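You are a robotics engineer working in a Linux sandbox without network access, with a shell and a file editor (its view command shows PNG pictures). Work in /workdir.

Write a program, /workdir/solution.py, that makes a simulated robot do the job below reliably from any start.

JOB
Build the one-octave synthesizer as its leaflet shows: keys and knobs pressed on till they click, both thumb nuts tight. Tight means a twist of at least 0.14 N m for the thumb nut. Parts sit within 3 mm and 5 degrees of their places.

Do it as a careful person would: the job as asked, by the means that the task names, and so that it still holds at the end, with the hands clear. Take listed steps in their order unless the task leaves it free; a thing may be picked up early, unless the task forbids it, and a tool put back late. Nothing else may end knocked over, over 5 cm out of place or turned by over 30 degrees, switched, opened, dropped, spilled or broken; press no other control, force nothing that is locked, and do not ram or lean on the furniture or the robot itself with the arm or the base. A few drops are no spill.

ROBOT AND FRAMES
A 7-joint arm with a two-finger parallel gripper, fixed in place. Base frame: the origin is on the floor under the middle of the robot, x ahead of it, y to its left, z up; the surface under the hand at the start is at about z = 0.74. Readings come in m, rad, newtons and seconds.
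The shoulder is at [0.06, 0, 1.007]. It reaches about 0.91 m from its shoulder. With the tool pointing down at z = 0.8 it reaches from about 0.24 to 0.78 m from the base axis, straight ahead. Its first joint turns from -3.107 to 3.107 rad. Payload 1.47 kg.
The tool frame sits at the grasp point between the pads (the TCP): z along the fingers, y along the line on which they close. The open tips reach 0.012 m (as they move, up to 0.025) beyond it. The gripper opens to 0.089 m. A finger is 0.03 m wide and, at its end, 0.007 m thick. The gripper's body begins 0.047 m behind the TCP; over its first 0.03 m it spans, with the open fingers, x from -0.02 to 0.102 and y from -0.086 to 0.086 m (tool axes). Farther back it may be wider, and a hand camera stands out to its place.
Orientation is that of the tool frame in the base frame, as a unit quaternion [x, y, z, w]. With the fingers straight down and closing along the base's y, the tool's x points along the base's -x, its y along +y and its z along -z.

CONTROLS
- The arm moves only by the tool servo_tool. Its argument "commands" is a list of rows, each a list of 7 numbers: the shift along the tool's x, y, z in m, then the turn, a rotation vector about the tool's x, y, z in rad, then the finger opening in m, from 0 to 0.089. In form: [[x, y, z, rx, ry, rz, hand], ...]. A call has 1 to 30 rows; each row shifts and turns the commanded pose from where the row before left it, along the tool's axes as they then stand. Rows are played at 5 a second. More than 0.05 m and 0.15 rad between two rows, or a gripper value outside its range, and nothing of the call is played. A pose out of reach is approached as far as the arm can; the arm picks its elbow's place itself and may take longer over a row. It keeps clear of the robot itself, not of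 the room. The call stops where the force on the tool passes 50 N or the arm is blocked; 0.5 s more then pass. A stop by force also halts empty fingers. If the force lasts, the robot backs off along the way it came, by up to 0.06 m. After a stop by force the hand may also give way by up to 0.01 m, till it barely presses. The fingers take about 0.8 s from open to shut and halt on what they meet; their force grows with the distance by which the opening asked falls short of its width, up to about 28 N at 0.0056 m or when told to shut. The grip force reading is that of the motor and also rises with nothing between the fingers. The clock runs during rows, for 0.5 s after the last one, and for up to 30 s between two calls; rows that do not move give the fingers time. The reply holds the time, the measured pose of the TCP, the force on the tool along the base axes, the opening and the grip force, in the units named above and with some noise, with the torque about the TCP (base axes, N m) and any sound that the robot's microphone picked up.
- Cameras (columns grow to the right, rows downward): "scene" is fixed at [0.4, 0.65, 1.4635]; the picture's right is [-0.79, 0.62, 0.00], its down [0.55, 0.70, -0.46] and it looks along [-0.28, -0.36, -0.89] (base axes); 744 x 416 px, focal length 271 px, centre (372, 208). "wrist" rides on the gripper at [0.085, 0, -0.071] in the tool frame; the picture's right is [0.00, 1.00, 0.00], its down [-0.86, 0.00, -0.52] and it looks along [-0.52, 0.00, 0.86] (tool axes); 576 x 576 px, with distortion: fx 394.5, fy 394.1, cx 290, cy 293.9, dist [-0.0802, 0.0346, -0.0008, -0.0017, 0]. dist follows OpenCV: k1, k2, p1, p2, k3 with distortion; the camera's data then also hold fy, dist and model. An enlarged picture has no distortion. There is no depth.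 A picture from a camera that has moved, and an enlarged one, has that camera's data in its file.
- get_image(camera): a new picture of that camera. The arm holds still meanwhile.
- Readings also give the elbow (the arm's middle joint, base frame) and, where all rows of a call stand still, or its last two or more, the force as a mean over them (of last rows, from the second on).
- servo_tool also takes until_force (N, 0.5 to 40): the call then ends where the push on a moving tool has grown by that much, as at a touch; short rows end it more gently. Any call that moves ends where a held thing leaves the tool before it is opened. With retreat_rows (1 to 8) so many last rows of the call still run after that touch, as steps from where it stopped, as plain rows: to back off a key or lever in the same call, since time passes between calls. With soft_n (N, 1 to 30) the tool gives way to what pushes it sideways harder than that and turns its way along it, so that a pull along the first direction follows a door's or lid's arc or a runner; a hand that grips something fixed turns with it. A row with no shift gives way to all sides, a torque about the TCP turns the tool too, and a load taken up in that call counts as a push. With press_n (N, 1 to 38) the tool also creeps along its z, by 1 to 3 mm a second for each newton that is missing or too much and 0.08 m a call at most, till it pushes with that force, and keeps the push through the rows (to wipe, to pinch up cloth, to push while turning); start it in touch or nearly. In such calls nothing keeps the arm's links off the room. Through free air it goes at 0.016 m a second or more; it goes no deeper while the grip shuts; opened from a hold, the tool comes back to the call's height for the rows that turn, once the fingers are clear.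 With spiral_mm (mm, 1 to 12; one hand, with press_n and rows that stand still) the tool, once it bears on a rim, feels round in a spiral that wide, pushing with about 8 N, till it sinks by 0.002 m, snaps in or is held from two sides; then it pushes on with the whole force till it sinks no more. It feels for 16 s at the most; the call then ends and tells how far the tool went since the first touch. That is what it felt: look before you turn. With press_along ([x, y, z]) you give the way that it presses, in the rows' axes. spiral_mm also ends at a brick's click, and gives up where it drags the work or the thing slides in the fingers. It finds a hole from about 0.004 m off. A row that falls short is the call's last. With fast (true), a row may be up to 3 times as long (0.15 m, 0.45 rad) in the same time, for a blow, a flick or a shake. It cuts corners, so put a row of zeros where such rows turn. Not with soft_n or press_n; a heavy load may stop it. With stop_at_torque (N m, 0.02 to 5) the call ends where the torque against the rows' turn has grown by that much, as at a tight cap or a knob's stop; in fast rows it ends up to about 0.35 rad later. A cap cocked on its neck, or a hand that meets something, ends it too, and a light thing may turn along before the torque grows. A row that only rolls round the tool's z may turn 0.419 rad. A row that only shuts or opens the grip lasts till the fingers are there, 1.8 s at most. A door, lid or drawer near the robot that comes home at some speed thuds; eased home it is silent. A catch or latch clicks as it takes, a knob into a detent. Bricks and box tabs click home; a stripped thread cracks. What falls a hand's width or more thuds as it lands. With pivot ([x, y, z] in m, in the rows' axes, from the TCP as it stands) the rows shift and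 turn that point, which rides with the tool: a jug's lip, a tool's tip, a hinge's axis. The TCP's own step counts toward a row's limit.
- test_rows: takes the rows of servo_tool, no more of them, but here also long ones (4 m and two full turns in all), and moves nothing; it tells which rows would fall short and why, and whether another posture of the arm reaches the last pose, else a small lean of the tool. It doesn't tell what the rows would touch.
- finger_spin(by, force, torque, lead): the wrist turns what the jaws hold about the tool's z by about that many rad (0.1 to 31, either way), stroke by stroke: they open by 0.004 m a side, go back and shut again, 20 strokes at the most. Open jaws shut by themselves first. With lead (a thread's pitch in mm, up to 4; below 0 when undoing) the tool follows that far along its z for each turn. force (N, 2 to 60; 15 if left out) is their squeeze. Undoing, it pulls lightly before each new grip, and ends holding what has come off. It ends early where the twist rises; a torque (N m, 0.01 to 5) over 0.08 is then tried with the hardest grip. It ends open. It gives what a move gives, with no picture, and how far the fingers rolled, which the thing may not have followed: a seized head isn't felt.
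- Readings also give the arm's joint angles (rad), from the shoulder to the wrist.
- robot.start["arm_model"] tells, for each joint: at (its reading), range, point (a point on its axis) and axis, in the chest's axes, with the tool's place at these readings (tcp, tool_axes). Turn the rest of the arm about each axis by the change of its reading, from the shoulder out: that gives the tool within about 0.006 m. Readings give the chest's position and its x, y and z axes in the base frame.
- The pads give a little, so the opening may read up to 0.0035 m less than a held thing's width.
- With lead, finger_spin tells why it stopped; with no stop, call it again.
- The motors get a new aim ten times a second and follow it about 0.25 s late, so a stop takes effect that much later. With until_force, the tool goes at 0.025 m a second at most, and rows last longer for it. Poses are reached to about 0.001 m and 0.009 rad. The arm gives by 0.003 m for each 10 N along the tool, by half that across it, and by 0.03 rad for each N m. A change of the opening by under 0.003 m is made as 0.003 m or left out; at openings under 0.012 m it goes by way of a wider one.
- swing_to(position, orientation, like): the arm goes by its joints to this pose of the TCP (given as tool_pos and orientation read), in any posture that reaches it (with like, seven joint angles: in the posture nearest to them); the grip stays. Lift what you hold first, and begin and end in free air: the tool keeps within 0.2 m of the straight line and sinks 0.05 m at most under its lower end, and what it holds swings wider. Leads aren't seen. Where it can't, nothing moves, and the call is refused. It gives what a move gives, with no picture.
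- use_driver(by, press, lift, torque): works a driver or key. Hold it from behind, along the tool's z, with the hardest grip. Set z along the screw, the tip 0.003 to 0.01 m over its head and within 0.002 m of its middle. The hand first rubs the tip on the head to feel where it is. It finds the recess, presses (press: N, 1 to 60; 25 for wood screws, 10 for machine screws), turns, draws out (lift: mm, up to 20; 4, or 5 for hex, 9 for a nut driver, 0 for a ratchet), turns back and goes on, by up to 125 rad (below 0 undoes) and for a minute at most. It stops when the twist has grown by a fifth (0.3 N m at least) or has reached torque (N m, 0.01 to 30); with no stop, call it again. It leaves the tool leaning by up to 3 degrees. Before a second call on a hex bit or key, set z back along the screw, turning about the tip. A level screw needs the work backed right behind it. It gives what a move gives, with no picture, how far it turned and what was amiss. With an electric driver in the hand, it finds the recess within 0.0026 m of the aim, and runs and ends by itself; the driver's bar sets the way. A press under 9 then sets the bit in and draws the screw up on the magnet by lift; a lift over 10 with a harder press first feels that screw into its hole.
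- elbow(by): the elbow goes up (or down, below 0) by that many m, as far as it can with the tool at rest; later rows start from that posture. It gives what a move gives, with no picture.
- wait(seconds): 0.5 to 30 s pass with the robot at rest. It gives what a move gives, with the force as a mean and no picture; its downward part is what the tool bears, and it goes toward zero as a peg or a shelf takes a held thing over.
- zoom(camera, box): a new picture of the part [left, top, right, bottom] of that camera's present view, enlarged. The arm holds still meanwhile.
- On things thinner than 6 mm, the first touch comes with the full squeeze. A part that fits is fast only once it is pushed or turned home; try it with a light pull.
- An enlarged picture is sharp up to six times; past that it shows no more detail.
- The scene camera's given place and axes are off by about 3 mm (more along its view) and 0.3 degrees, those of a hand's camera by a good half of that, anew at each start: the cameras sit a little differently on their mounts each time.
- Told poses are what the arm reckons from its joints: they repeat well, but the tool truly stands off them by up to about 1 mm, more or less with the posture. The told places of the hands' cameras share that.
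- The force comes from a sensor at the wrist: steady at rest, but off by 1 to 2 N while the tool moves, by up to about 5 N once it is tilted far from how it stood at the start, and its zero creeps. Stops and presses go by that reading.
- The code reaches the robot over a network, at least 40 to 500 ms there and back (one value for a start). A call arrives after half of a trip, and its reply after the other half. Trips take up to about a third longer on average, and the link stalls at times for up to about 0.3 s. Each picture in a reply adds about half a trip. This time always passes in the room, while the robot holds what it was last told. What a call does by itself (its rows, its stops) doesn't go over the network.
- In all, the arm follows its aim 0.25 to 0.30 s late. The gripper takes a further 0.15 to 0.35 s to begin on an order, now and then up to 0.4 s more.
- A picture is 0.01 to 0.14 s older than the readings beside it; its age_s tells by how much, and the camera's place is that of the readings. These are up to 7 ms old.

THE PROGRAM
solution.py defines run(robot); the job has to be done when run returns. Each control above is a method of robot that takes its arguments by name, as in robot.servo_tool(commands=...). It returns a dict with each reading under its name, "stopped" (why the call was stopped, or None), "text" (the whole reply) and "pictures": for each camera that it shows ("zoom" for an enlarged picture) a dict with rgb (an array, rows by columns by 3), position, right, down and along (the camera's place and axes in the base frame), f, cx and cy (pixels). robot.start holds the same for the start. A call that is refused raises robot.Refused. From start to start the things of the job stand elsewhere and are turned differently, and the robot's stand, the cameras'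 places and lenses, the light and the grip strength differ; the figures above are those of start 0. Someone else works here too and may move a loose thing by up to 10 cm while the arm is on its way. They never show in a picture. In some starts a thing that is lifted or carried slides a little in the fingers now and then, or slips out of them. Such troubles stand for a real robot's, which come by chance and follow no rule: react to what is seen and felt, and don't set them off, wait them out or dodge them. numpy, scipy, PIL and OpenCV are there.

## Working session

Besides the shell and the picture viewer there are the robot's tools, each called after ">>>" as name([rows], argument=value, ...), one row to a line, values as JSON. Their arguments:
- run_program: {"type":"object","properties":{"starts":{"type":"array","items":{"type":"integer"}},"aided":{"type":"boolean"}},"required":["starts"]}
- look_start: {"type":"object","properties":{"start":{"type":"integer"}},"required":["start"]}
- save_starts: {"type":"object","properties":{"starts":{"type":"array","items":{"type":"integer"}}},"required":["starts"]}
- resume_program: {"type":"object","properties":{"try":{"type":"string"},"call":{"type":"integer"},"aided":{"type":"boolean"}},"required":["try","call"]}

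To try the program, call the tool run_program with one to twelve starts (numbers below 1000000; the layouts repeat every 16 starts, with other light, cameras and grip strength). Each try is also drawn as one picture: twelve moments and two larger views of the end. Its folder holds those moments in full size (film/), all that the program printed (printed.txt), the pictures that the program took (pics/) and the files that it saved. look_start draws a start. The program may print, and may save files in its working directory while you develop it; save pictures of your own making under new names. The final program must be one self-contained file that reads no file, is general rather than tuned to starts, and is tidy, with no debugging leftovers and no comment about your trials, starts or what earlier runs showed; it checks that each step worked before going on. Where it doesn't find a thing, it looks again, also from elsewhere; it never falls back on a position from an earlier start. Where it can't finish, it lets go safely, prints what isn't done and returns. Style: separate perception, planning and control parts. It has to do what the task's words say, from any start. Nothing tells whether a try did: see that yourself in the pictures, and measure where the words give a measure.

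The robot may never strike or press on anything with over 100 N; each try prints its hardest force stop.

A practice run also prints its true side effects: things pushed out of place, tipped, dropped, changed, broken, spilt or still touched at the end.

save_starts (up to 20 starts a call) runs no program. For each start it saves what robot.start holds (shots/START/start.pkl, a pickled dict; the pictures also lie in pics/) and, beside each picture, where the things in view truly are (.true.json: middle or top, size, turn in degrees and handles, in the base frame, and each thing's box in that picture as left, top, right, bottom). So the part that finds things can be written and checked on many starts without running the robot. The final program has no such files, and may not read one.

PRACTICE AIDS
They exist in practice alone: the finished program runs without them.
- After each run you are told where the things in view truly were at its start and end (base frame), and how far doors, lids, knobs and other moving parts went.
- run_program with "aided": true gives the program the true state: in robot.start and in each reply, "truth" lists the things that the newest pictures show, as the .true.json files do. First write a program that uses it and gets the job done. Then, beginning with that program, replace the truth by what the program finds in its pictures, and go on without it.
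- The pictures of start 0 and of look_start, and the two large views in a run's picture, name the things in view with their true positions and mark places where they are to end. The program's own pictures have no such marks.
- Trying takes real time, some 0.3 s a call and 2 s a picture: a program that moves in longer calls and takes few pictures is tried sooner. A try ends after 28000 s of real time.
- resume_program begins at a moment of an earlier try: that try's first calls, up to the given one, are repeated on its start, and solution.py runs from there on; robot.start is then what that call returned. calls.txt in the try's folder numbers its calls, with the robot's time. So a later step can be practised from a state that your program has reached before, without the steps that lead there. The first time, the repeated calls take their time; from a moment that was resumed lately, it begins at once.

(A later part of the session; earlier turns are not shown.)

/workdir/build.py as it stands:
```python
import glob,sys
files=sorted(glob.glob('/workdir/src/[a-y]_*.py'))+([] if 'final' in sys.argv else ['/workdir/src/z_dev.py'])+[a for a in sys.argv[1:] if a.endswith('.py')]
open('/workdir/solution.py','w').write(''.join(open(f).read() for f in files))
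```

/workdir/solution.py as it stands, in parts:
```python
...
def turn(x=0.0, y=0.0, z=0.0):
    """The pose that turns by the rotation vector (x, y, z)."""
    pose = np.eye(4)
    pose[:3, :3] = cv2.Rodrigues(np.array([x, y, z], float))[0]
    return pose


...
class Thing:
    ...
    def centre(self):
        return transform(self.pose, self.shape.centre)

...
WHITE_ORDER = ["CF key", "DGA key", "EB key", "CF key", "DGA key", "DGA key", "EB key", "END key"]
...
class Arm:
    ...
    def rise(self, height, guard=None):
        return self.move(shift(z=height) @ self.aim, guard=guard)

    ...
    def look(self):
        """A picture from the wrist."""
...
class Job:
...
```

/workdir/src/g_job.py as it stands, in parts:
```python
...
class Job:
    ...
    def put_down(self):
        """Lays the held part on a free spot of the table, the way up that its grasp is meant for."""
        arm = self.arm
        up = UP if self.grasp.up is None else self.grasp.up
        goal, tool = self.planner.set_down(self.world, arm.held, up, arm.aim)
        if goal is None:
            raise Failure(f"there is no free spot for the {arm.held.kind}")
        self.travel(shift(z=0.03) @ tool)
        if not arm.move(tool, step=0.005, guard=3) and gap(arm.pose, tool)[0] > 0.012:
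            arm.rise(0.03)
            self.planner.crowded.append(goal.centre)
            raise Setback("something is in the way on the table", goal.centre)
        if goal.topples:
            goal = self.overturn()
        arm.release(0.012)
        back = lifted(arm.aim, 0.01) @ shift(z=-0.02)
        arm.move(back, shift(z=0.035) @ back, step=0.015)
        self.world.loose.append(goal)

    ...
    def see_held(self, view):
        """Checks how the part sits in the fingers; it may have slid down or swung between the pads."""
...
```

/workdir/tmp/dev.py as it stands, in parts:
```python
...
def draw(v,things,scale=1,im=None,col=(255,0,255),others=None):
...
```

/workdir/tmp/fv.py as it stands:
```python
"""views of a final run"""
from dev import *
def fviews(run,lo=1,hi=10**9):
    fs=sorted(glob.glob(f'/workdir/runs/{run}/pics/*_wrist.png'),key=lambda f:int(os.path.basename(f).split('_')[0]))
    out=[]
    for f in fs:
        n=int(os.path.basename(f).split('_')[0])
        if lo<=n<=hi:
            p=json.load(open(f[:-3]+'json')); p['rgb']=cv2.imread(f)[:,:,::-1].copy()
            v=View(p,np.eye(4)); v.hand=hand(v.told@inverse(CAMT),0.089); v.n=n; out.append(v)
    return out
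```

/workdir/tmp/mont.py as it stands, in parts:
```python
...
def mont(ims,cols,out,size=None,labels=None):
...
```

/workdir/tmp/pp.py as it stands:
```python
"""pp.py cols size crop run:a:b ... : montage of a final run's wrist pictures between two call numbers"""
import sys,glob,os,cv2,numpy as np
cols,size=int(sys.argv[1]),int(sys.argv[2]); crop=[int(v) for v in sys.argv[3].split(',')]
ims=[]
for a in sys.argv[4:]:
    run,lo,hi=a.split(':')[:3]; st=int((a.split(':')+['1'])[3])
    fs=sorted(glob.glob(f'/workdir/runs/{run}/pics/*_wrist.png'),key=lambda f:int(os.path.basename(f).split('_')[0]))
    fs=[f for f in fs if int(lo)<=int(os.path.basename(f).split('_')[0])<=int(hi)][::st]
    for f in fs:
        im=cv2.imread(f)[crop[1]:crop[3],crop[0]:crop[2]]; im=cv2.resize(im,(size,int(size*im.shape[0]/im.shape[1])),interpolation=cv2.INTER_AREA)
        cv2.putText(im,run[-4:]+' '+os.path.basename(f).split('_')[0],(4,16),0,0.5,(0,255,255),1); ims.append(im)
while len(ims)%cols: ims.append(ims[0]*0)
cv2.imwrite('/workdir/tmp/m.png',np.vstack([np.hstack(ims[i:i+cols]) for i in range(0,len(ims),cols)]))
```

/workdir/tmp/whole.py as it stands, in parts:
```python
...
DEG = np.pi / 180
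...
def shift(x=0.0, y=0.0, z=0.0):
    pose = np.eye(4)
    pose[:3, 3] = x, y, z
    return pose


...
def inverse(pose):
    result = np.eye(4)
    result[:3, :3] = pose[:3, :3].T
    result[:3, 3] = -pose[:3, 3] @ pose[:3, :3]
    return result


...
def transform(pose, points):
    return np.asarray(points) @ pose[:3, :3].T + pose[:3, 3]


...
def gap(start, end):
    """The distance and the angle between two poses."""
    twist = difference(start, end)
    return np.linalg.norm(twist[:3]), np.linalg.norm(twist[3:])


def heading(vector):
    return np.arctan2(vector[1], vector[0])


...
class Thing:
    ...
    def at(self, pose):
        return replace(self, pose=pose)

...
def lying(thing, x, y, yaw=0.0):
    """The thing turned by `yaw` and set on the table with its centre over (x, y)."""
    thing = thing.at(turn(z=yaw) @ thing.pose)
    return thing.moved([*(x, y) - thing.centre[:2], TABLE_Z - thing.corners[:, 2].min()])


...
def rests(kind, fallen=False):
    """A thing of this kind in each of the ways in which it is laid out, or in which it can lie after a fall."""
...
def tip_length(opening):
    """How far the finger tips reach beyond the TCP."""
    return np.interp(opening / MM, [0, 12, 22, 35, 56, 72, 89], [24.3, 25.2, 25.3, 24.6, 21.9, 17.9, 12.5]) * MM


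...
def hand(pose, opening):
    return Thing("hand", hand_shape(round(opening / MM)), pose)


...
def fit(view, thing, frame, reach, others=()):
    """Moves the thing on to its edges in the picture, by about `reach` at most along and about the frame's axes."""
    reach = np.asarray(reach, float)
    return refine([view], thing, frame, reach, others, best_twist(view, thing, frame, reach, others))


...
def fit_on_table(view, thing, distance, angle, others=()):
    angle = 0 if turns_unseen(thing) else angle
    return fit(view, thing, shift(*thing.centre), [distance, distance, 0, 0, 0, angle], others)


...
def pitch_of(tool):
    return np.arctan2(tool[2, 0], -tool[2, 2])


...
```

View /workdir/tmp/m.png

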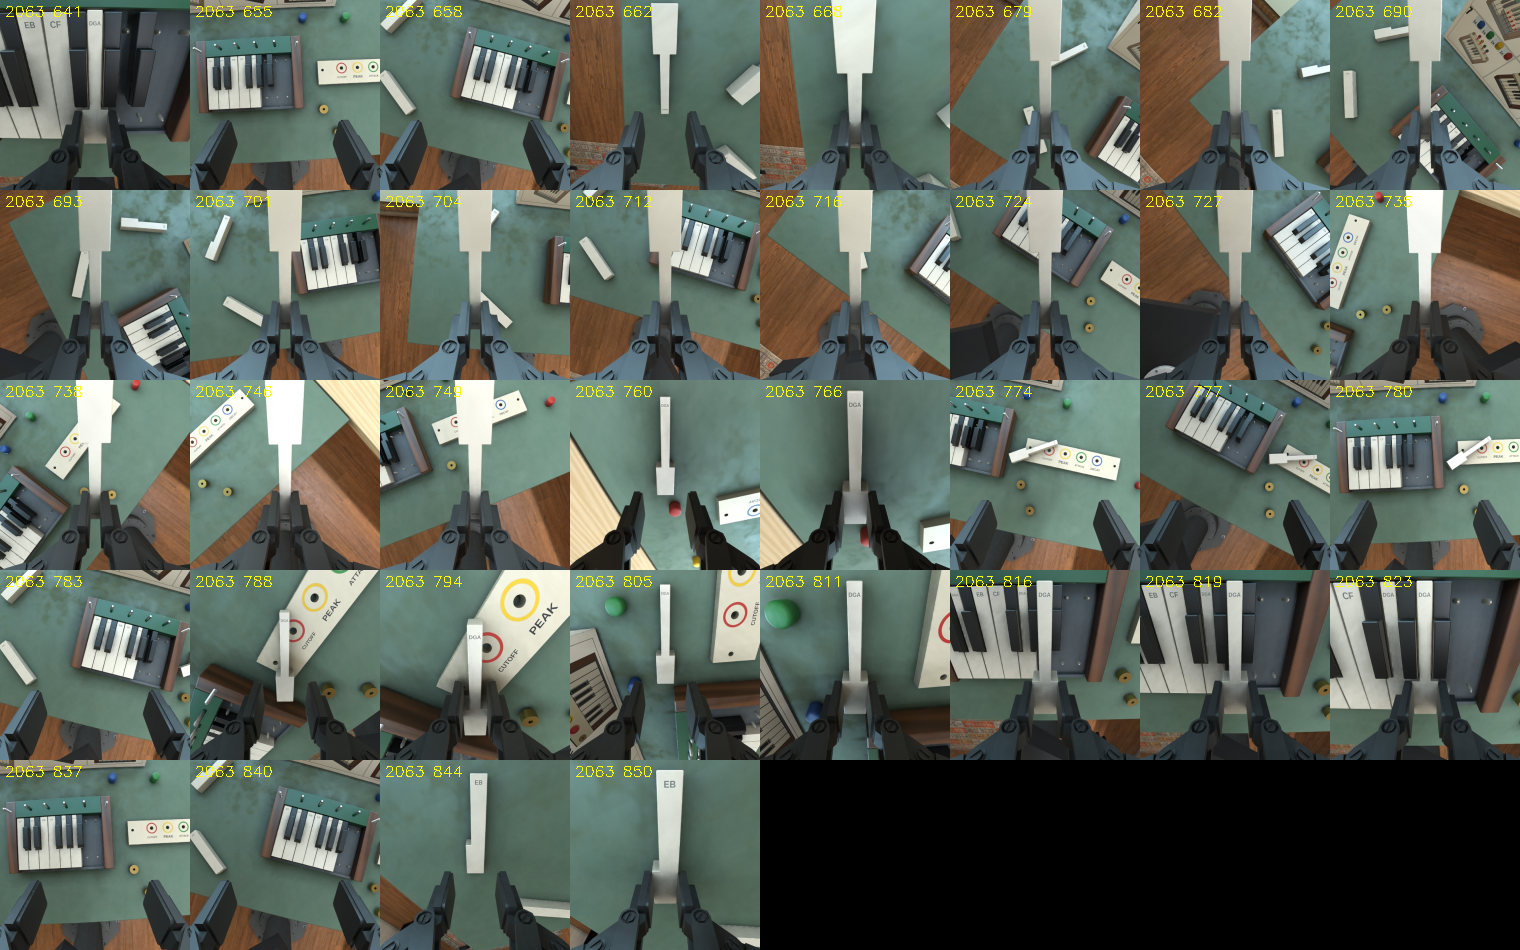

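```bash
cd /workdir && sed -n 658,760p runs/058_start2063/calls.txt | awk '{printf "%s:%s:%s ", $1,$2,substr($4,1,5)}'; echo; python3 tmp/pp.py 4 380 0,0,576,576 058_start2063:660:680 058_start2063:690:690 058_start2063:712:712 058_start2063:735:735 058_start2063:749:749 058_start2063:760:760; grep -n "def set_down" -A62 solution.py; cat tmp/dev.py
```

```text
658:1178.0:wait 659:1178.4:get_i 660:1182.8:swing 661:1184.6:servo 662:1186.3:servo 663:1188.3:wait 664:1189.7:servo 665:1191.6:swing 666:1193.0:wait 667:1193.4:get_i 668:1195.2:swing 669:1196.7:wait 670:1197.1:get_i 671:1201.3:swing 672:1203.0:servo 673:1204.8:servo 674:1206.8:wait 675:1208.2:servo 676:1211.2:swing 677:1212.6:wait 678:1213.0:get_i 679:1214.8:swing 680:1216.1:wait 681:1216.5:get_i 682:1220.4:swing 683:1222.3:servo 684:1224.3:servo 685:1226.2:wait 686:1227.6:servo 687:1229.8:swing 688:1231.2:wait 689:1231.6:get_i 690:1233.3:swing 691:1234.8:wait 692:1235.3:get_i 693:1241.0:swing 694:1242.7:servo 695:1245.2:servo 696:1247.2:wait 697:1248.7:servo 698:1251.8:servo 699:1253.6:servo 700:1258.4:swing 701:1259.8:wait 702:1260.2:get_i 703:1261.8:servo 704:1264.0:servo 705:1266.2:servo 706:1268.0:servo 707:1269.4:wait 708:1269.8:get_i 709:1271.4:servo 710:1272.8:servo 711:1276.2:swing 712:1278.0:wait 713:1280.2:servo 714:1283.5:swing 715:1284.8:wait 716:1285.3:get_i 717:1287.2:swing 718:1288.6:wait 719:1289.0:get_i 720:1291.7:swing 721:1293.1:wait 722:1293.6:get_i 723:1295.5:swing 724:1296.9:wait 725:1297.3:get_i 726:1312.8:servo 727:1315.0:swing 728:1316.4:wait 729:1316.8:get_i 730:1318.8:servo 731:1321.1:servo 732:1323.2:servo 733:1325.0:servo 734:1326.4:wait 735:1326.8:get_i 736:1329.6:servo 737:1331.2:servo 738:1333.1:swing 739:1335.9:servo 740:1338.4:servo 741:1340.4:servo 742:1342.6:servo 743:1344.0:servo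 744:1345.5:swing 745:1346.9:wait 746:1347.3:get_i 747:1348.8:servo 748:1351.0:servo 749:1353.2:servo 750:1355.0:servo 751:1356.4:wait 752:1356.9:get_i 753:1358.5:servo 754:1360.0:servo 755:1362.8:swing 756:1364.2:wait 757:1364.6:get_i 758:1366.6:servo 759:1368.0:wait 760:1368.4:get_i 
1639:    def set_down(self, world, held, up, tool_now):
1640-        """A pose of the tool that lays the held part, with its axis `up` upward, where it is easy to take again."""
1641-        obstacles, reach = world.obstacles(), self.kinematics
1642-        rest = held.at(upending(up))
1643-        size = np.linalg.norm(held.shape.high - held.shape.low) / 2
1644-        spots = [reach.polar(radius, bearing, 0.01) for radius in np.arange(0.32, 0.65, 0.03)
1645-                 for bearing in np.arange(-2.2, 2.2, 0.03 / radius)]
1646-        spots = [spot for spot in spots if world.table.margin(spot) > size + 0.03]
1647-
1648-        def cost(spot):
1649-            room = min(thing.distance([spot]) for thing in obstacles)
1650-            detour = np.linalg.norm(spot - tool_now[:3, 3]) + 0.5 * np.linalg.norm(spot - world.case.centre)
1651-            crowding = sum(np.linalg.norm(place - spot) < size + 0.05 for place in self.crowded)
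1652-            return detour + 8 * max(0.0, min(size, 0.06) + 0.025 - room) + 0.3 * crowding
1653-
1654-        opening, second_best = min(np.ptp(held.corners[:, 1]) + 0.012, 0.089), (None, None)
1655-        for spot in sorted(spots, key=cost)[:120:2]:
1656-            tools = [self._gentlest(lying(rest, *spot[:2], yaw).pose @ inverse(held.pose), held, opening)
1657-                     for yaw in np.arange(0, 360, 20) * DEG]
1658-            for tool in sorted(tools, key=lambda tool: self._awkwardness(tool) + 0.2 * gap(tool, tool_now)[1]):
1659-                goal = tipped_flat(held.at(tool @ held.pose))
1660-                if (clearance([goal], obstacles) > 0.012 and clearance([hand(tool, opening)], obstacles) > 0.006
1661-                        and self._accessible(tool, obstacles)):
1662-                    if goal.topples:
1663-                        if self._has_room_for(Overturn(tool, held), world):
1664-                            return goal, tool
1665-                    elif self.useful_grasp(goal, obstacles, 0.006):
1666-                        return goal, tool
1667-                    elif second_best[0] is None:
1668-                        second_best = goal, tool
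1669-        return second_best
1670-
1671-    def _has_room_for(self, way, world):
1672-        """Tells whether the arm gets through an overturn in one posture, with hand and panel clear of everything."""
1673-        obstacles = world.obstacles()
1674-        if world.table.margin(way.goal.corners).min() < 0.03 or clearance([way.goal], obstacles) < 0.012:
1675-            return False
1676-        path = way.swing + [shift(z=height) @ way.tool for height in (0.15, 0.1, 0.05, 0.0)]
1677-        if clearance([thing for tool in path for thing in carried(tool, 0.07, way.held)], obstacles) < 0.01:
1678-            return False
1679-        postures = [self.posture(tool, obstacles) for tool in way.swivel + path]
1680-        return all(joints is not None for joints in postures) and np.abs(np.diff(postures, axis=0)).max() < 0.5
1681-
1682-    @staticmethod
1683-    def _gentlest(tool, held, opening):
1684-        """Eases a steep pitch by as much as the part rights by itself, and lets it just clear the table."""
1685-        pitch = pitch_of(tool)
1686-        limit = (22 if held.kind in ROUND else 8) * DEG * (held.at(tool @ held.pose).height < 0.06)
1687-        ease = np.clip(np.clip(pitch, -27 * DEG, 57 * DEG) - pitch, -limit, limit)
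1688-        tool = tool @ shift(*held.centre) @ turn(y=ease) @ shift(*-held.centre)
1689-        return shift(z=0.0007 - lowest(carried(tool, opening, held) + [hand(tool, opening - 0.012)])) @ tool
1690-
1691-    def viewpoint(self, point, distance, yaw, pitch, obstacles):
1692-        """A pose from which the camera has the point a little above the picture's middle; None if it is blocked."""
1693-        tool = hand_down(yaw, pitch)
1694-        camera = tool @ self.camera
1695-        tool = shift(*point - transform(camera, (0, -0.2 * distance, distance))) @ tool
1696-        free = clearance([hand(tool, 0.089)], obstacles + [STAND], 0.04) > 0.03
1697-        return tool if free and self.posture(tool, obstacles) is not None else None
1698-
1699-    def overhead(self, point, distance, obstacles, veer=0.0):
1700-        """A viewpoint as nearly straight above a point as the arm and the obstacles allow."""
1701-        level = np.arcsin(-self.camera[0, 2])
import sys,pickle,glob,json,time,os
sys.path.insert(0,'/workdir/tmp'); from mont import mont
SRC=''.join(open(f).read() for f in sorted(glob.glob('/workdir/src/[a-y]_*.py')))
open('/workdir/tmp/whole.py','w').write(SRC)
from whole import *
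import whole
np.set_printoptions(precision=3,suppress=True,linewidth=200)
CAMT=np.eye(4); CAMT[:3,3]=0.085,0,-0.071; CAMT[:3,:3]=np.array([[0,1,0],[-0.8551,0,-0.5184],[-0.5184,0,0.8551]]).T
def draw(v,things,scale=1,im=None,col=(255,0,255),others=None):
    if im is None: im=cv2.resize(v.rgb,None,fx=scale,fy=scale,interpolation=cv2.INTER_CUBIC)
    for t in things:
        e=Edges(v,t,[o for o in things if o is not t] if others is None else others,4)
        if len(e.pixels)==0: continue
        off,w=e.nearest(1.2)
        for u,k in zip((e.pixels+0.5)*scale-0.5,w):
            cv2.circle(im,(int(round(u[0])),int(round(u[1]))),0 if scale<1.5 else 1,col if k>0.2 else (255,128,0),-1)
    return im
```

View /workdir/tmp/m.png

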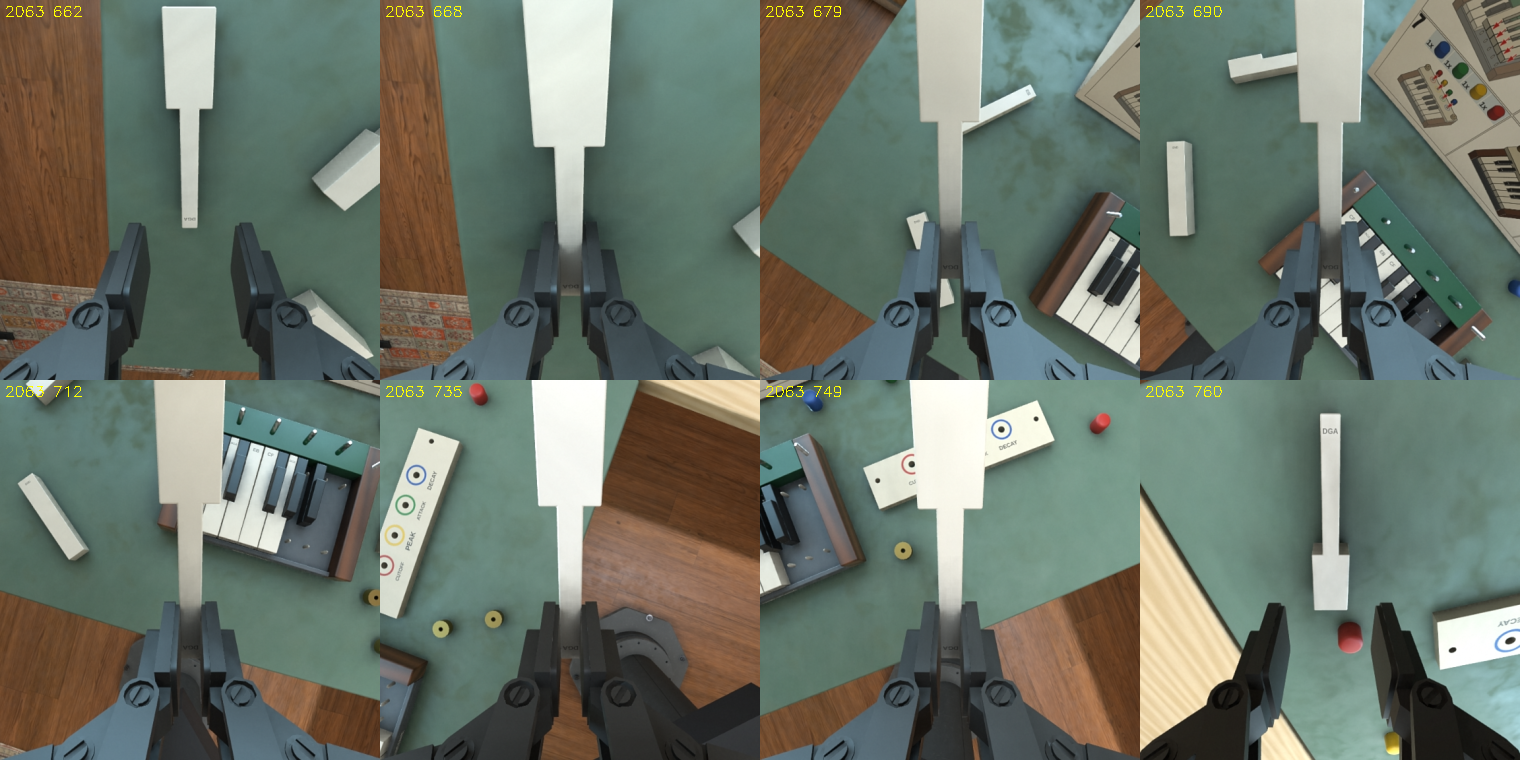

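```bash
cd /workdir && grep -n "^def fit\b\|^def fit(" -A48 solution.py; grep -n "^def fit_on_table" -A22 solution.py; grep -n "^def lying" -A8 solution.py; grep -n "^def rests" -A14 solution.py;  grep -n "    def look" -A16 solution.py | sed -n 1,18p
```

```text
640:def fit(view, thing, frame, reach, others=()):
641-    """Moves the thing on to its edges in the picture, by about `reach` at most along and about the frame's axes."""
642-    reach = np.asarray(reach, float)
643-    return refine([view], thing, frame, reach, others, best_twist(view, thing, frame, reach, others))
644-
645-
646-def turns_unseen(thing):
647-    """Tells whether the thing looks the same however it is turned on the table."""
648-    return thing.kind in ROUND and abs(thing.pose[2, 2]) > 0.9
649-
650-
651-def fit_on_table(view, thing, distance, angle, others=()):
652-    angle = 0 if turns_unseen(thing) else angle
653-    return fit(view, thing, shift(*thing.centre), [distance, distance, 0, 0, 0, angle], others)
654-
655-
656-def fit_lengthwise(view, thing, others):
657-    """Searches along a long part's own axes; in a search askew to them, its sides outweigh its ends."""
658-    along = heading(thing.pose[:3, np.abs(thing.pose[2, :3]).argmin()])
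659-    return fit(view, thing, shift(*thing.centre) @ turn(z=along), [0.008, 0.008, 0, 0, 0, DEG], others)
660-
661-
662-def table_colour(views):
663-    """The table's colour in this light: that of the pixels that are much greener than the grey fingers."""
664-    samples = np.vstack([view.near_colours for view in views])
665-    grey = np.median(np.vstack([view.colour[shrink(view.silhouette([view.hand]), 12)] for view in views]), axis=0)
666-    return np.median(samples[samples[:, 0] > grey[0] + 0.16], axis=0)
667-
668-
669-class Table:
670-    """A map of the table top within the arm's reach, made from pictures from above."""
671-
672-    CELL = 0.005
673-    SIZE = 440
674-
675-    def __init__(self, views):
676-        points = self.points(np.indices((self.SIZE, self.SIZE)).transpose(2, 1, 0))
677-        seen, bare, wooden = np.zeros((3, self.SIZE, self.SIZE), int)
678-        for view in views:
679-            pixels = np.float32(view.project(points))
680-            light = np.log(view.smooth.mean(2) + 10)
681-            even = cv2.morphologyEx(light, cv2.MORPH_GRADIENT, np.ones((5, 5))) < 0.2
682-            telling = view.clear & (view.bare | (view.smooth.min(2) < 240))
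683-            plain = view.clear & view.bare & even
684-            warm = plain & ((view.tint[..., 1] > 0.13) | (view.smooth[..., 0] > 248))  # pale wood can pass for table
685-            for votes, mask in ((seen, telling), (bare, plain), (wooden, warm)):
686-                votes += cv2.remap(np.uint8(mask), pixels, None, cv2.INTER_NEAREST)
687-        majority = 2 * (bare - wooden) - seen
688-        self.outline = self._outline(np.float32((majority > 0) - 0.2 * (majority < 0)))
651:def fit_on_table(view, thing, distance, angle, others=()):
652-    angle = 0 if turns_unseen(thing) else angle
653-    return fit(view, thing, shift(*thing.centre), [distance, distance, 0, 0, 0, angle], others)
654-
655-
656-def fit_lengthwise(view, thing, others):
657-    """Searches along a long part's own axes; in a search askew to them, its sides outweigh its ends."""
658-    along = heading(thing.pose[:3, np.abs(thing.pose[2, :3]).argmin()])
659-    return fit(view, thing, shift(*thing.centre) @ turn(z=along), [0.008, 0.008, 0, 0, 0, DEG], others)
660-
661-
662-def table_colour(views):
663-    """The table's colour in this light: that of the pixels that are much greener than the grey fingers."""
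664-    samples = np.vstack([view.near_colours for view in views])
665-    grey = np.median(np.vstack([view.colour[shrink(view.silhouette([view.hand]), 12)] for view in views]), axis=0)
666-    return np.median(samples[samples[:, 0] > grey[0] + 0.16], axis=0)
667-
668-
669-class Table:
670-    """A map of the table top within the arm's reach, made from pictures from above."""
671-
672-    CELL = 0.005
673-    SIZE = 440
356:def lying(thing, x, y, yaw=0.0):
357-    """The thing turned by `yaw` and set on the table with its centre over (x, y)."""
358-    thing = thing.at(turn(z=yaw) @ thing.pose)
359-    return thing.moved([*(x, y) - thing.centre[:2], TABLE_Z - thing.corners[:, 2].min()])
360-
361-
362-def tipped_flat(thing):
363-    """The thing as it lies after tipping over its lowest edge on to the nearest face."""
364-    flat = lying(thing.levelled(), *thing.centre[:2])
382:def rests(kind, fallen=False):
383-    """A thing of this kind in each of the ways in which it is laid out, or in which it can lie after a fall."""
384-    rolls = [0, 90, -90] if kind == "black key" else [0]
385-    if fallen:
386-        rolls = [0, 90, 180] if kind in ROUND else [0, 90, -90, 180]
387-    things = [Thing(kind, SHAPES[kind], turn(y=roll * DEG)) for roll in rolls]
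388-    return [settled(thing) if kind in WHITE_ORDER else thing for thing in things]
389-
390-
391-def tip_length(opening):
392-    """How far the finger tips reach beyond the TCP."""
393-    return np.interp(opening / MM, [0, 12, 22, 35, 56, 72, 89], [24.3, 25.2, 25.3, 24.6, 21.9, 17.9, 12.5]) * MM
394-
395-
396-@cache
1885:    def look(self):
1886-        """A picture from the wrist."""
1887-        self._note(self.robot.wait(seconds=0.5))
1888-        view = View(self.robot.get_image(camera="wrist")["pictures"]["wrist"], self.mount, self.table_colour)
1889-        self.looks += 1  # the camera's told place on the tool is averaged over all pictures
1890-        self.camera = self.camera @ nudge(difference(self.camera, inverse(self.pose) @ view.told) / self.looks)
1891-        view.hand = hand(view.told @ inverse(self.camera), max(self.width, 0.0))
1892-        view.load = carried(view.hand.pose, 0.0, self.held)[1:]
1893-        return view
1894-
1895-
1896-# ======================================================================================================
1897-# The job
1898-# ======================================================================================================
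1899-
1900-NUT_TORQUE = 0.2  # N m, aimed at
1901-NUT_TIGHT = 0.16  # N m, accepted where the pads slip first; the job asks for 0.14
--
```

```bash
cd /workdir && cat > tmp/t80.py <<'E'
from fv import *
vs={v.n:v for v in fviews('058_start2063',660,750)}
for v in vs.values():
    if v.n>662: v.hand=hand(v.hand.pose,0.008)
v=vs[668]; tool=v.hand.pose
tips=transform(tool,(0,0,0.025))
yaw=heading(tool[:3,0])
base=rests('DGA key')[0]
best=None
for d in (0.04,0.047,0.054):
    c=tips[:2]+d*np.array([np.cos(yaw),np.sin(yaw)])
    th=lying(base,*c,yaw+np.pi/2)
    r=fit_on_table(v,th,0.006,0.06)
    r=fit(v,r.thing,shift(*r.thing.centre),[0.002,0.002,0.004,0,0,0.02])
    if best is None or r.support>best.support: best=r
print('grip',best.support,'pitch',pitch_of(tool)/DEG)
held=best.thing.at(inverse(tool)@best.thing.pose)
ims=[draw(v,[best.thing])]
for n in (679,690,712,735,749):
    v=vs[n]; tool=v.hand.pose
    pads=tool@shift(z=tip_length(0.008)-0.004)
    th=held.at(tool@held.pose)
    still=fit(v,th,pads,np.zeros(6)); slid=fit(v,th,pads,[0.002,0.0005,0.008,0.005,0.25,0.005])
    print(n,round(still.support,2),round(slid.support,2),'turn',np.round(gap(th.pose,slid.thing.pose)[1]/DEG,1),'corner moves mm',np.linalg.norm(th.corners-slid.thing.corners,axis=1).max().round(4)*1000)
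    ims.append(draw(v,[slid.thing]))
mont(ims,3,'/workdir/tmp/m.png',480)
E
cd tmp && python3 t80.py
```

```text
grip 1.0 pitch -0.022383167958689658
679 0.05 0.88 turn 11.5 corner moves mm 26.8
690 0.07 0.9 turn 8.8 corner moves mm 23.900000000000002
712 0.11 0.85 turn 8.5 corner moves mm 21.7
735 0.04 0.91 turn 5.8 corner moves mm 17.0
749 0.07 0.89 turn 4.5 corner moves mm 13.4
```

View /workdir/tmp/m.png

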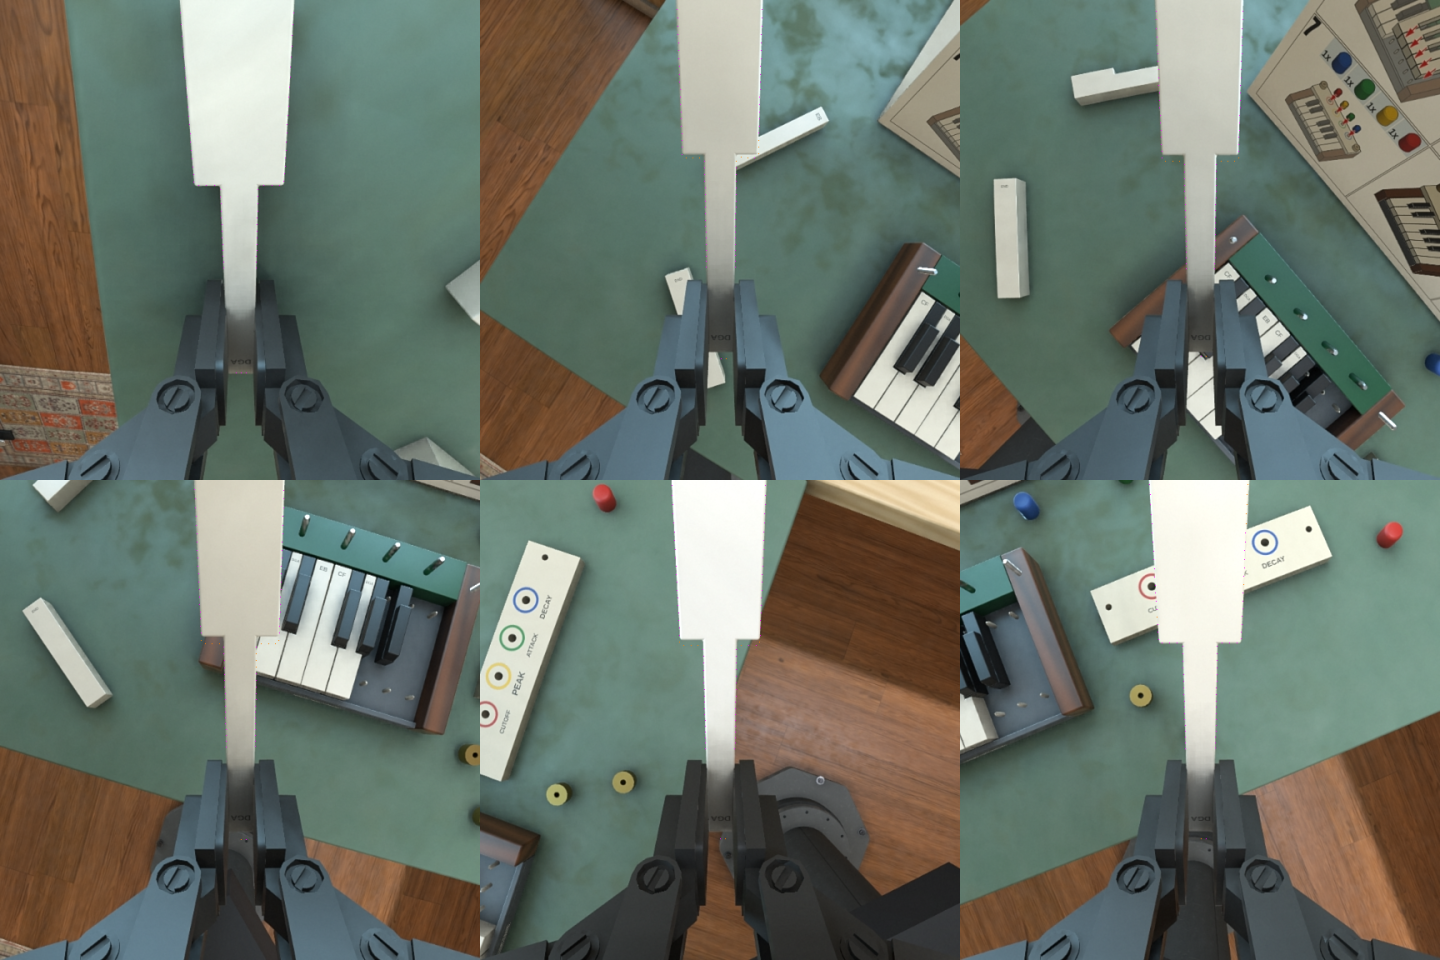

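```bash
cd /workdir && python3 - <<'E'
p='src/g_job.py'; s=open(p).read()
a='''            arm.rise(0.03)
            self.planner.crowded.append(goal.centre)
'''
b='''            arm.rise(0.03)
            self.see_held(arm.look())  # a part that has swung between the pads also touches early
            self.planner.crowded.append(goal.centre)
'''
assert s.count(a)==1
open(p,'w').write(s.replace(a,b))
E
python3 build.py final && diff solution.py bak/solution_057.py; cp solution.py bak/solution_059.py
```

```text
2112d2111
<             self.see_held(arm.look())  # a part that has swung between the pads also touches early
```

>>> run_program(starts=[2063], aided=true)

```text
start 2063: the program ran to its end; ended at 2128 s after 1030 calls; force stops 0; side effects: none; picture: runs/059_start2063/film.png
truly, at the start (base frame, m): knob panel middle [0.583, 0.208, 0.746], turned -45.0 degrees; black piano key middle [0.586, 0.306, 0.746], turned 38.0 degrees; black piano key middle [0.532, 0.128, 0.746], turned 37.0 degrees; black piano key middle [0.472, 0.089, 0.746], turned 26.0 degrees; black piano key middle [0.785, 0.122, 0.746], turned -105.0 degrees; black piano key middle [0.597, 0.026, 0.746], turned 29.0 degrees; white cf piano key middle [0.041, 0.612, 0.749], turned 130.0 degrees; white dga piano key middle [0.148, 0.739, 0.749], turned 142.0 degrees; white eb piano key middle [0.195, 0.383, 0.749], turned 15.0 degrees; white cf piano key middle [0.079, 0.577, 0.749], turned -38.0 degrees; white dga piano key middle [0.291, 0.529, 0.749], turned 121.0 degrees; white dga piano key middle [0.371, 0.601, 0.749], turned -146.0 degrees; white eb piano key middle [0.249, 0.67, 0.749], turned -75.0 degrees; white end piano key middle [0.141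, 0.506, 0.749], turned 6.0 degrees; thumb nut middle [0.428, 0.16, 0.747], turned -87.0 degrees; thumb nut middle [0.445, 0.224, 0.747], turned 94.0 degrees
truly, at the end (base frame, m): knob panel middle [0.426, 0.439, 0.781], turned -45.0 degrees; black piano key middle [0.427, 0.374, 0.77], turned -46.0 degrees; black piano key middle [0.344, 0.457, 0.77], turned -45.0 degrees; black piano key middle [0.361, 0.441, 0.77], turned -45.0 degrees; black piano key middle [0.41, 0.391, 0.77], turned -45.0 degrees; black piano key middle [0.394, 0.407, 0.77], turned -45.0 degrees; white cf piano key middle [0.37, 0.4, 0.765], turned -45.0 degrees; white dga piano key middle [0.403, 0.367, 0.765], turned -45.0 degrees; white eb piano key middle [0.353, 0.417, 0.765], turned -45.0 degrees; white cf piano key middle [0.32, 0.45, 0.765], turned -45.0 degrees; white dga piano key middle [0.387, 0.384, 0.765], turned -45.0 degrees; white dga piano key middle [0.337, 0.434, 0.765], turned -45.0 degrees; white eb piano key middle [0.42, 0.35, 0.765], turned -45.0 degrees; white end piano key middle [0.436, 0.334, 0.765], turned -45.0 degrees; thumb nut middle [0.505, 0.368, 0.794], turned -105.0 degrees; thumb nut middle [0.355, 0.519, 0.794], turned 78.0 degrees
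The synthesizer is built.
```

```bash
cd /workdir && cat build.py && cat > tmp/x_swing.py <<'E'


_pick = Job.pick


def _pick_and_misjudge(self, thing, grasp):
    taken = _pick(self, thing, grasp)
    if taken and grasp.up is not None and thing.kind in WHITE_ORDER:
        arm = self.arm
        pads = shift(z=tip_length(arm.width) - 0.004)
        options = [arm.held.at(pads @ shift(z=-0.004) @ turn(y=sign * 12 * DEG) @ inverse(pads) @ arm.held.pose)
                   for sign in (-1, 1)]
        arm.held = min(options, key=lambda held: held.centre[2])
        print("HARNESS: belief of", thing.kind, "turned by 12 degrees")
    return taken


Job.pick = _pick_and_misjudge
E
cat bak/solution_059.py tmp/x_swing.py > solution.py
```

```text
import glob,sys
files=sorted(glob.glob('/workdir/src/[a-y]_*.py'))+([] if 'final' in sys.argv else ['/workdir/src/z_dev.py'])+[a for a in sys.argv[1:] if a.endswith('.py')]
open('/workdir/solution.py','w').write(''.join(open(f).read() for f in files))
```

>>> run_program(starts=[2063,2055,2056], aided=true)

```text
start 2063: the program ran to its end; ended at 2555 s after 1364 calls; force stops 0; side effects: none; picture: runs/060_start2063/film.png
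truly, at the start (base frame, m): knob panel middle [0.583, 0.208, 0.746], turned -45.0 degrees; black piano key middle [0.586, 0.306, 0.746], turned 38.0 degrees; black piano key middle [0.532, 0.128, 0.746], turned 37.0 degrees; black piano key middle [0.472, 0.089, 0.746], turned 26.0 degrees; black piano key middle [0.785, 0.122, 0.746], turned -105.0 degrees; black piano key middle [0.597, 0.026, 0.746], turned 29.0 degrees; white cf piano key middle [0.041, 0.612, 0.749], turned 130.0 degrees; white dga piano key middle [0.148, 0.739, 0.749], turned 142.0 degrees; white eb piano key middle [0.195, 0.383, 0.749], turned 15.0 degrees; white cf piano key middle [0.079, 0.577, 0.749], turned -38.0 degrees; white dga piano key middle [0.291, 0.529, 0.749], turned 121.0 degrees; white dga piano key middle [0.371, 0.601, 0.749], turned -146.0 degrees; white eb piano key middle [0.249, 0.67, 0.749], turned -75.0 degrees; white end piano key middle [0.141, 0.506, 0.749], turned 6.0 degrees; thumb nut middle [0.428, 0.16, 0.747], turned -87.0 degrees; thumb nut middle [0.445, 0.224, 0.747], turned 94.0 degrees
truly, at the end (base frame, m): knob panel middle [0.584, 0.209, 0.746], turned -45.0 degrees; black piano key middle [0.427, 0.374, 0.77], turned -45.0 degrees; black piano key middle [0.344, 0.457, 0.77], turned -46.0 degrees; black piano key middle [0.36, 0.441, 0.77], turned -45.0 degrees; black piano key middle [0.41, 0.391, 0.77], turned -45.0 degrees; black piano key middle [0.393, 0.407, 0.77], turned -45.0 degrees; white cf piano key middle [0.37, 0.4, 0.765], turned -45.0 degrees; white dga piano key middle [0.403, 0.367, 0.765], turned -45.0 degrees; white eb piano key middle [0.22, 0.619, 0.749], turned -160.0 degrees; white cf piano key middle [0.32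, 0.45, 0.765], turned -45.0 degrees; white dga piano key middle [0.386, 0.384, 0.765], turned -45.0 degrees; white dga piano key middle [0.337, 0.434, 0.765], turned -45.0 degrees; white eb piano key middle [0.353, 0.417, 0.765], turned -45.0 degrees; white end piano key middle [0.141, 0.506, 0.749], turned 6.0 degrees; thumb nut middle [0.428, 0.16, 0.747], turned -87.0 degrees; thumb nut middle [0.445, 0.224, 0.747], turned 94.0 degrees
white key 3 (E): the EB key slipped out of the fingers
HARNESS: belief of EB key turned by 12 degrees
HARNESS: belief of DGA key turned by 12 degrees
HARNESS: belief of DGA key turned by 12 degrees
white key 6 (A): the DGA key slipped out of the fingers
HARNESS: belief of DGA key turned by 12 degrees
white key 6 (A): something is in the way on the table
HARNESS: belief of EB key turned by 12 degrees
white key 7 (B): the EB key isn't where it was seen
HARNESS: belief of EB key turned by 12 degrees
HARNESS: belief of EB key turned by 12 degrees
white key 7 (B): the EB key isn't where it was seen
HARNESS: belief of EB key turned by 12 degrees
HARNESS: belief of EB key turned by 12 degrees
white key 7 (B): the EB key isn't where it was seen
HARNESS: belief of EB key turned by 12 degrees
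HARNESS: belief of EB key turned by 12 degrees
white key 7 (B): the EB key isn't where it was seen
HARNESS: belief of EB key turned by 12 degrees
HARNESS: belief of EB key turned by 12 degrees
white key 7 (B): the EB key isn't where it was seen
white key 7 (B): the fingers didn't get the EB key
white key 7 (B): the fingers didn't get the EB key
HARNESS: belief of EB key turned by 12 degrees
white key 7 (B): something is in the way on the table
HARNESS: belief of EB key turned by 12 degrees
white key 7 (B): the EB key isn't where it was seen
HARNESS: belief of EB key turned by 12 degrees
HARNESS: belief of EB key turned by 12 degrees
white key 7 (B): the EB key isn't where it was seen
HARNESS: belief of EB key turned by 12 degrees
HARNESS: belief of EB key turned by 12 degrees
white key 7 (B): the EB key isn't where it was seen
HARNESS: belief of EB key turned by 12 degrees
HARNESS: belief of EB key turned by 12 degrees
white key 7 (B): the EB key isn't where it was seen
HARNESS: belief of EB key turned by 12 degrees
HARNESS: belief of EB key turned by 12 degrees
Gave up: the white key 7 (B) can't be fitted
Not done: white key 7 (B), white key 8 (C), panel, left thumb nut, right thumb nut, red knob, yellow knob, green knob, blue knob

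start 2055: the program ran to its end; ended at 2113 s after 1125 calls; force stops 0; side effects: none; picture: runs/060_start2055/film.png
truly, at the start (base frame, m): knob panel middle [0.708, 0.168, 0.746], turned -52.0 degrees; black piano key middle [0.663, 0.057, 0.746], turned -144.0 degrees; black piano key middle [0.755, -0.036, 0.746], turned 139.0 degrees; black piano key middle [0.585, 0.173, 0.746], turned 58.0 degrees; black piano key middle [0.612, -0.011, 0.746], turned -117.0 degrees; black piano key middle [0.884, 0.124, 0.746], turned 71.0 degrees; white cf piano key middle [0.125, 0.565, 0.749], turned 125.0 degrees; white dga piano key middle [0.145, 0.447, 0.749], turned -144.0 degrees; white eb piano key middle [0.235, 0.692, 0.749], turned 117.0 degrees; white cf piano key middle [0.208, 0.539, 0.749], turned -48.0 degrees; white dga piano key middle [0.374, 0.727, 0.749], turned -32.0 degrees; white dga piano key middle [0.503, 0.556, 0.749], turned -143.0 degrees; white eb piano key middle [0.346, 0.562, 0.749], turned -86.0 degrees; white end piano key middle [0.248, 0.483, 0.749], turned -24.0 degrees; thumb nut middle [0.377, 0.302, 0.747], turned 177.0 degrees; thumb nut middle [0.606, 0.463, 0.747], turned -178.0 degrees
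truly, at the end (base frame, m): knob panel middle [0.532, 0.403, 0.781], turned -45.0 degrees; black piano key middle [0.467, 0.405, 0.77], turned -45.0 degrees; black piano key middle [0.516, 0.355, 0.77], turned -46.0 degrees; black piano key middle [0.45, 0.422, 0.77], turned -46.0 degrees; black piano key middle [0.5, 0.372, 0.77], turned -45.0 degrees; black piano key middle [0.533, 0.339, 0.77], turned -45.0 degrees; white cf piano key middle [0.476, 0.365, 0.765], turned -45.0 degrees; white dga piano key middle [0.443, 0.398, 0.765], turned -45.0 degrees; white eb piano key middle [0.526, 0.315, 0.765], turned -45.0 degrees; white cf piano key middle [0.426, 0.415, 0.765], turned -45.0 degrees; white dga piano key middle [0.509, 0.332, 0.765], turned -45.0 degrees; white dga piano key middle [0.493, 0.348, 0.765], turned -45.0 degrees; white eb piano key middle [0.459, 0.382, 0.765], turned -46.0 degrees; white end piano key middle [0.542, 0.298, 0.765], turned -45.0 degrees; thumb nut middle [0.461, 0.483, 0.794], turned 164.0 degrees; thumb nut middle [0.611, 0.332, 0.794], turned 162.0 degrees
black key 5: the fingers didn't get the black key
HARNESS: belief of DGA key turned by 12 degrees
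HARNESS: belief of DGA key turned by 12 degrees
white key 6 (A): something is in the way on the table
HARNESS: belief of EB key turned by 12 degrees
HARNESS: belief of END key turned by 12 degrees
The synthesizer is built.

start 2056: the program ran to its end; ended at 1977 s after 1105 calls; force stops 0; side effects: none; picture: runs/060_start2056/film.png
truly, at the start (base frame, m): knob panel middle [0.554, 0.006, 0.746], turned -94.0 degrees; black piano key middle [0.433, -0.053, 0.746], turned -54.0 degrees; black piano key middle [0.349, 0.185, 0.746], turned 4.0 degrees; black piano key middle [0.411, -0.146, 0.746], turned 79.0 degrees; black piano key middle [0.311, -0.036, 0.746], turned -146.0 degrees; black piano key middle [0.42, 0.11, 0.746], turned -85.0 degrees; white cf piano key middle [0.571, 0.463, 0.749], turned -59.0 degrees; white dga piano key middle [0.461, 0.646, 0.749], turned 87.0 degrees; white eb piano key middle [0.39, 0.565, 0.749], turned 49.0 degrees; white cf piano key middle [0.507, 0.697, 0.749], turned 86.0 degrees; white dga piano key middle [0.424, 0.428, 0.749], turned -75.0 degrees; white dga piano key middle [0.608, 0.625, 0.749], turned 91.0 degrees; white eb piano key middle [0.625, 0.54, 0.749], turned -99.0 degrees; white end piano key middle [0.331, 0.424, 0.749], turned 8.0 degrees; thumb nut middle [0.426, 0.491, 0.747], turned -81.0 degrees; thumb nut middle [0.505, -0.173, 0.747], turned -55.0 degrees
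truly, at the end (base frame, m): knob panel middle [0.561, 0.261, 0.781], turned -90.0 degrees; black piano key middle [0.516, 0.26, 0.77], turned -90.0 degrees; black piano key middle [0.516, 0.307, 0.77], turned -90.0 degrees; black piano key middle [0.516, 0.236, 0.77], turned -90.0 degrees; black piano key middle [0.516, 0.213, 0.77], turned -90.0 degrees; black piano key middle [0.516, 0.33, 0.77], turned -90.0 degrees; white cf piano key middle [0.495, 0.342, 0.765], turned -90.0 degrees; white dga piano key middle [0.495, 0.225, 0.765], turned -90.0 degrees; white eb piano key middle [0.495, 0.295, 0.765], turned -90.0 degrees; white cf piano key middle [0.495, 0.272, 0.765], turned -90.0 degrees; white dga piano key middle [0.495, 0.319, 0.765], turned -90.0 degrees; white dga piano key middle [0.495, 0.248, 0.765], turned -90.0 degrees; white eb piano key middle [0.495, 0.201, 0.765], turned -90.0 degrees; white end piano key middle [0.495, 0.178, 0.765], turned -90.0 degrees; thumb nut middle [0.567, 0.366, 0.794], turned -174.0 degrees; thumb nut middle [0.567, 0.153, 0.794], turned -57.0 degrees
HARNESS: belief of CF key turned by 12 degrees
white key 4 (F): something is in the way on the table
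HARNESS: belief of DGA key turned by 12 degrees
white key 5 (G): something is in the way on the table
HARNESS: belief of DGA key turned by 12 degrees
white key 6 (A): something is in the way on the table
HARNESS: belief of EB key turned by 12 degrees
white key 7 (B): something is in the way on the table
The synthesizer is built.
```

```bash
cd /workdir && cp bak/solution_059.py solution.py && python3 tmp/pp.py 8 190 0,0,576,576 060_start2063:930:1110
```

```text
(no output)
```

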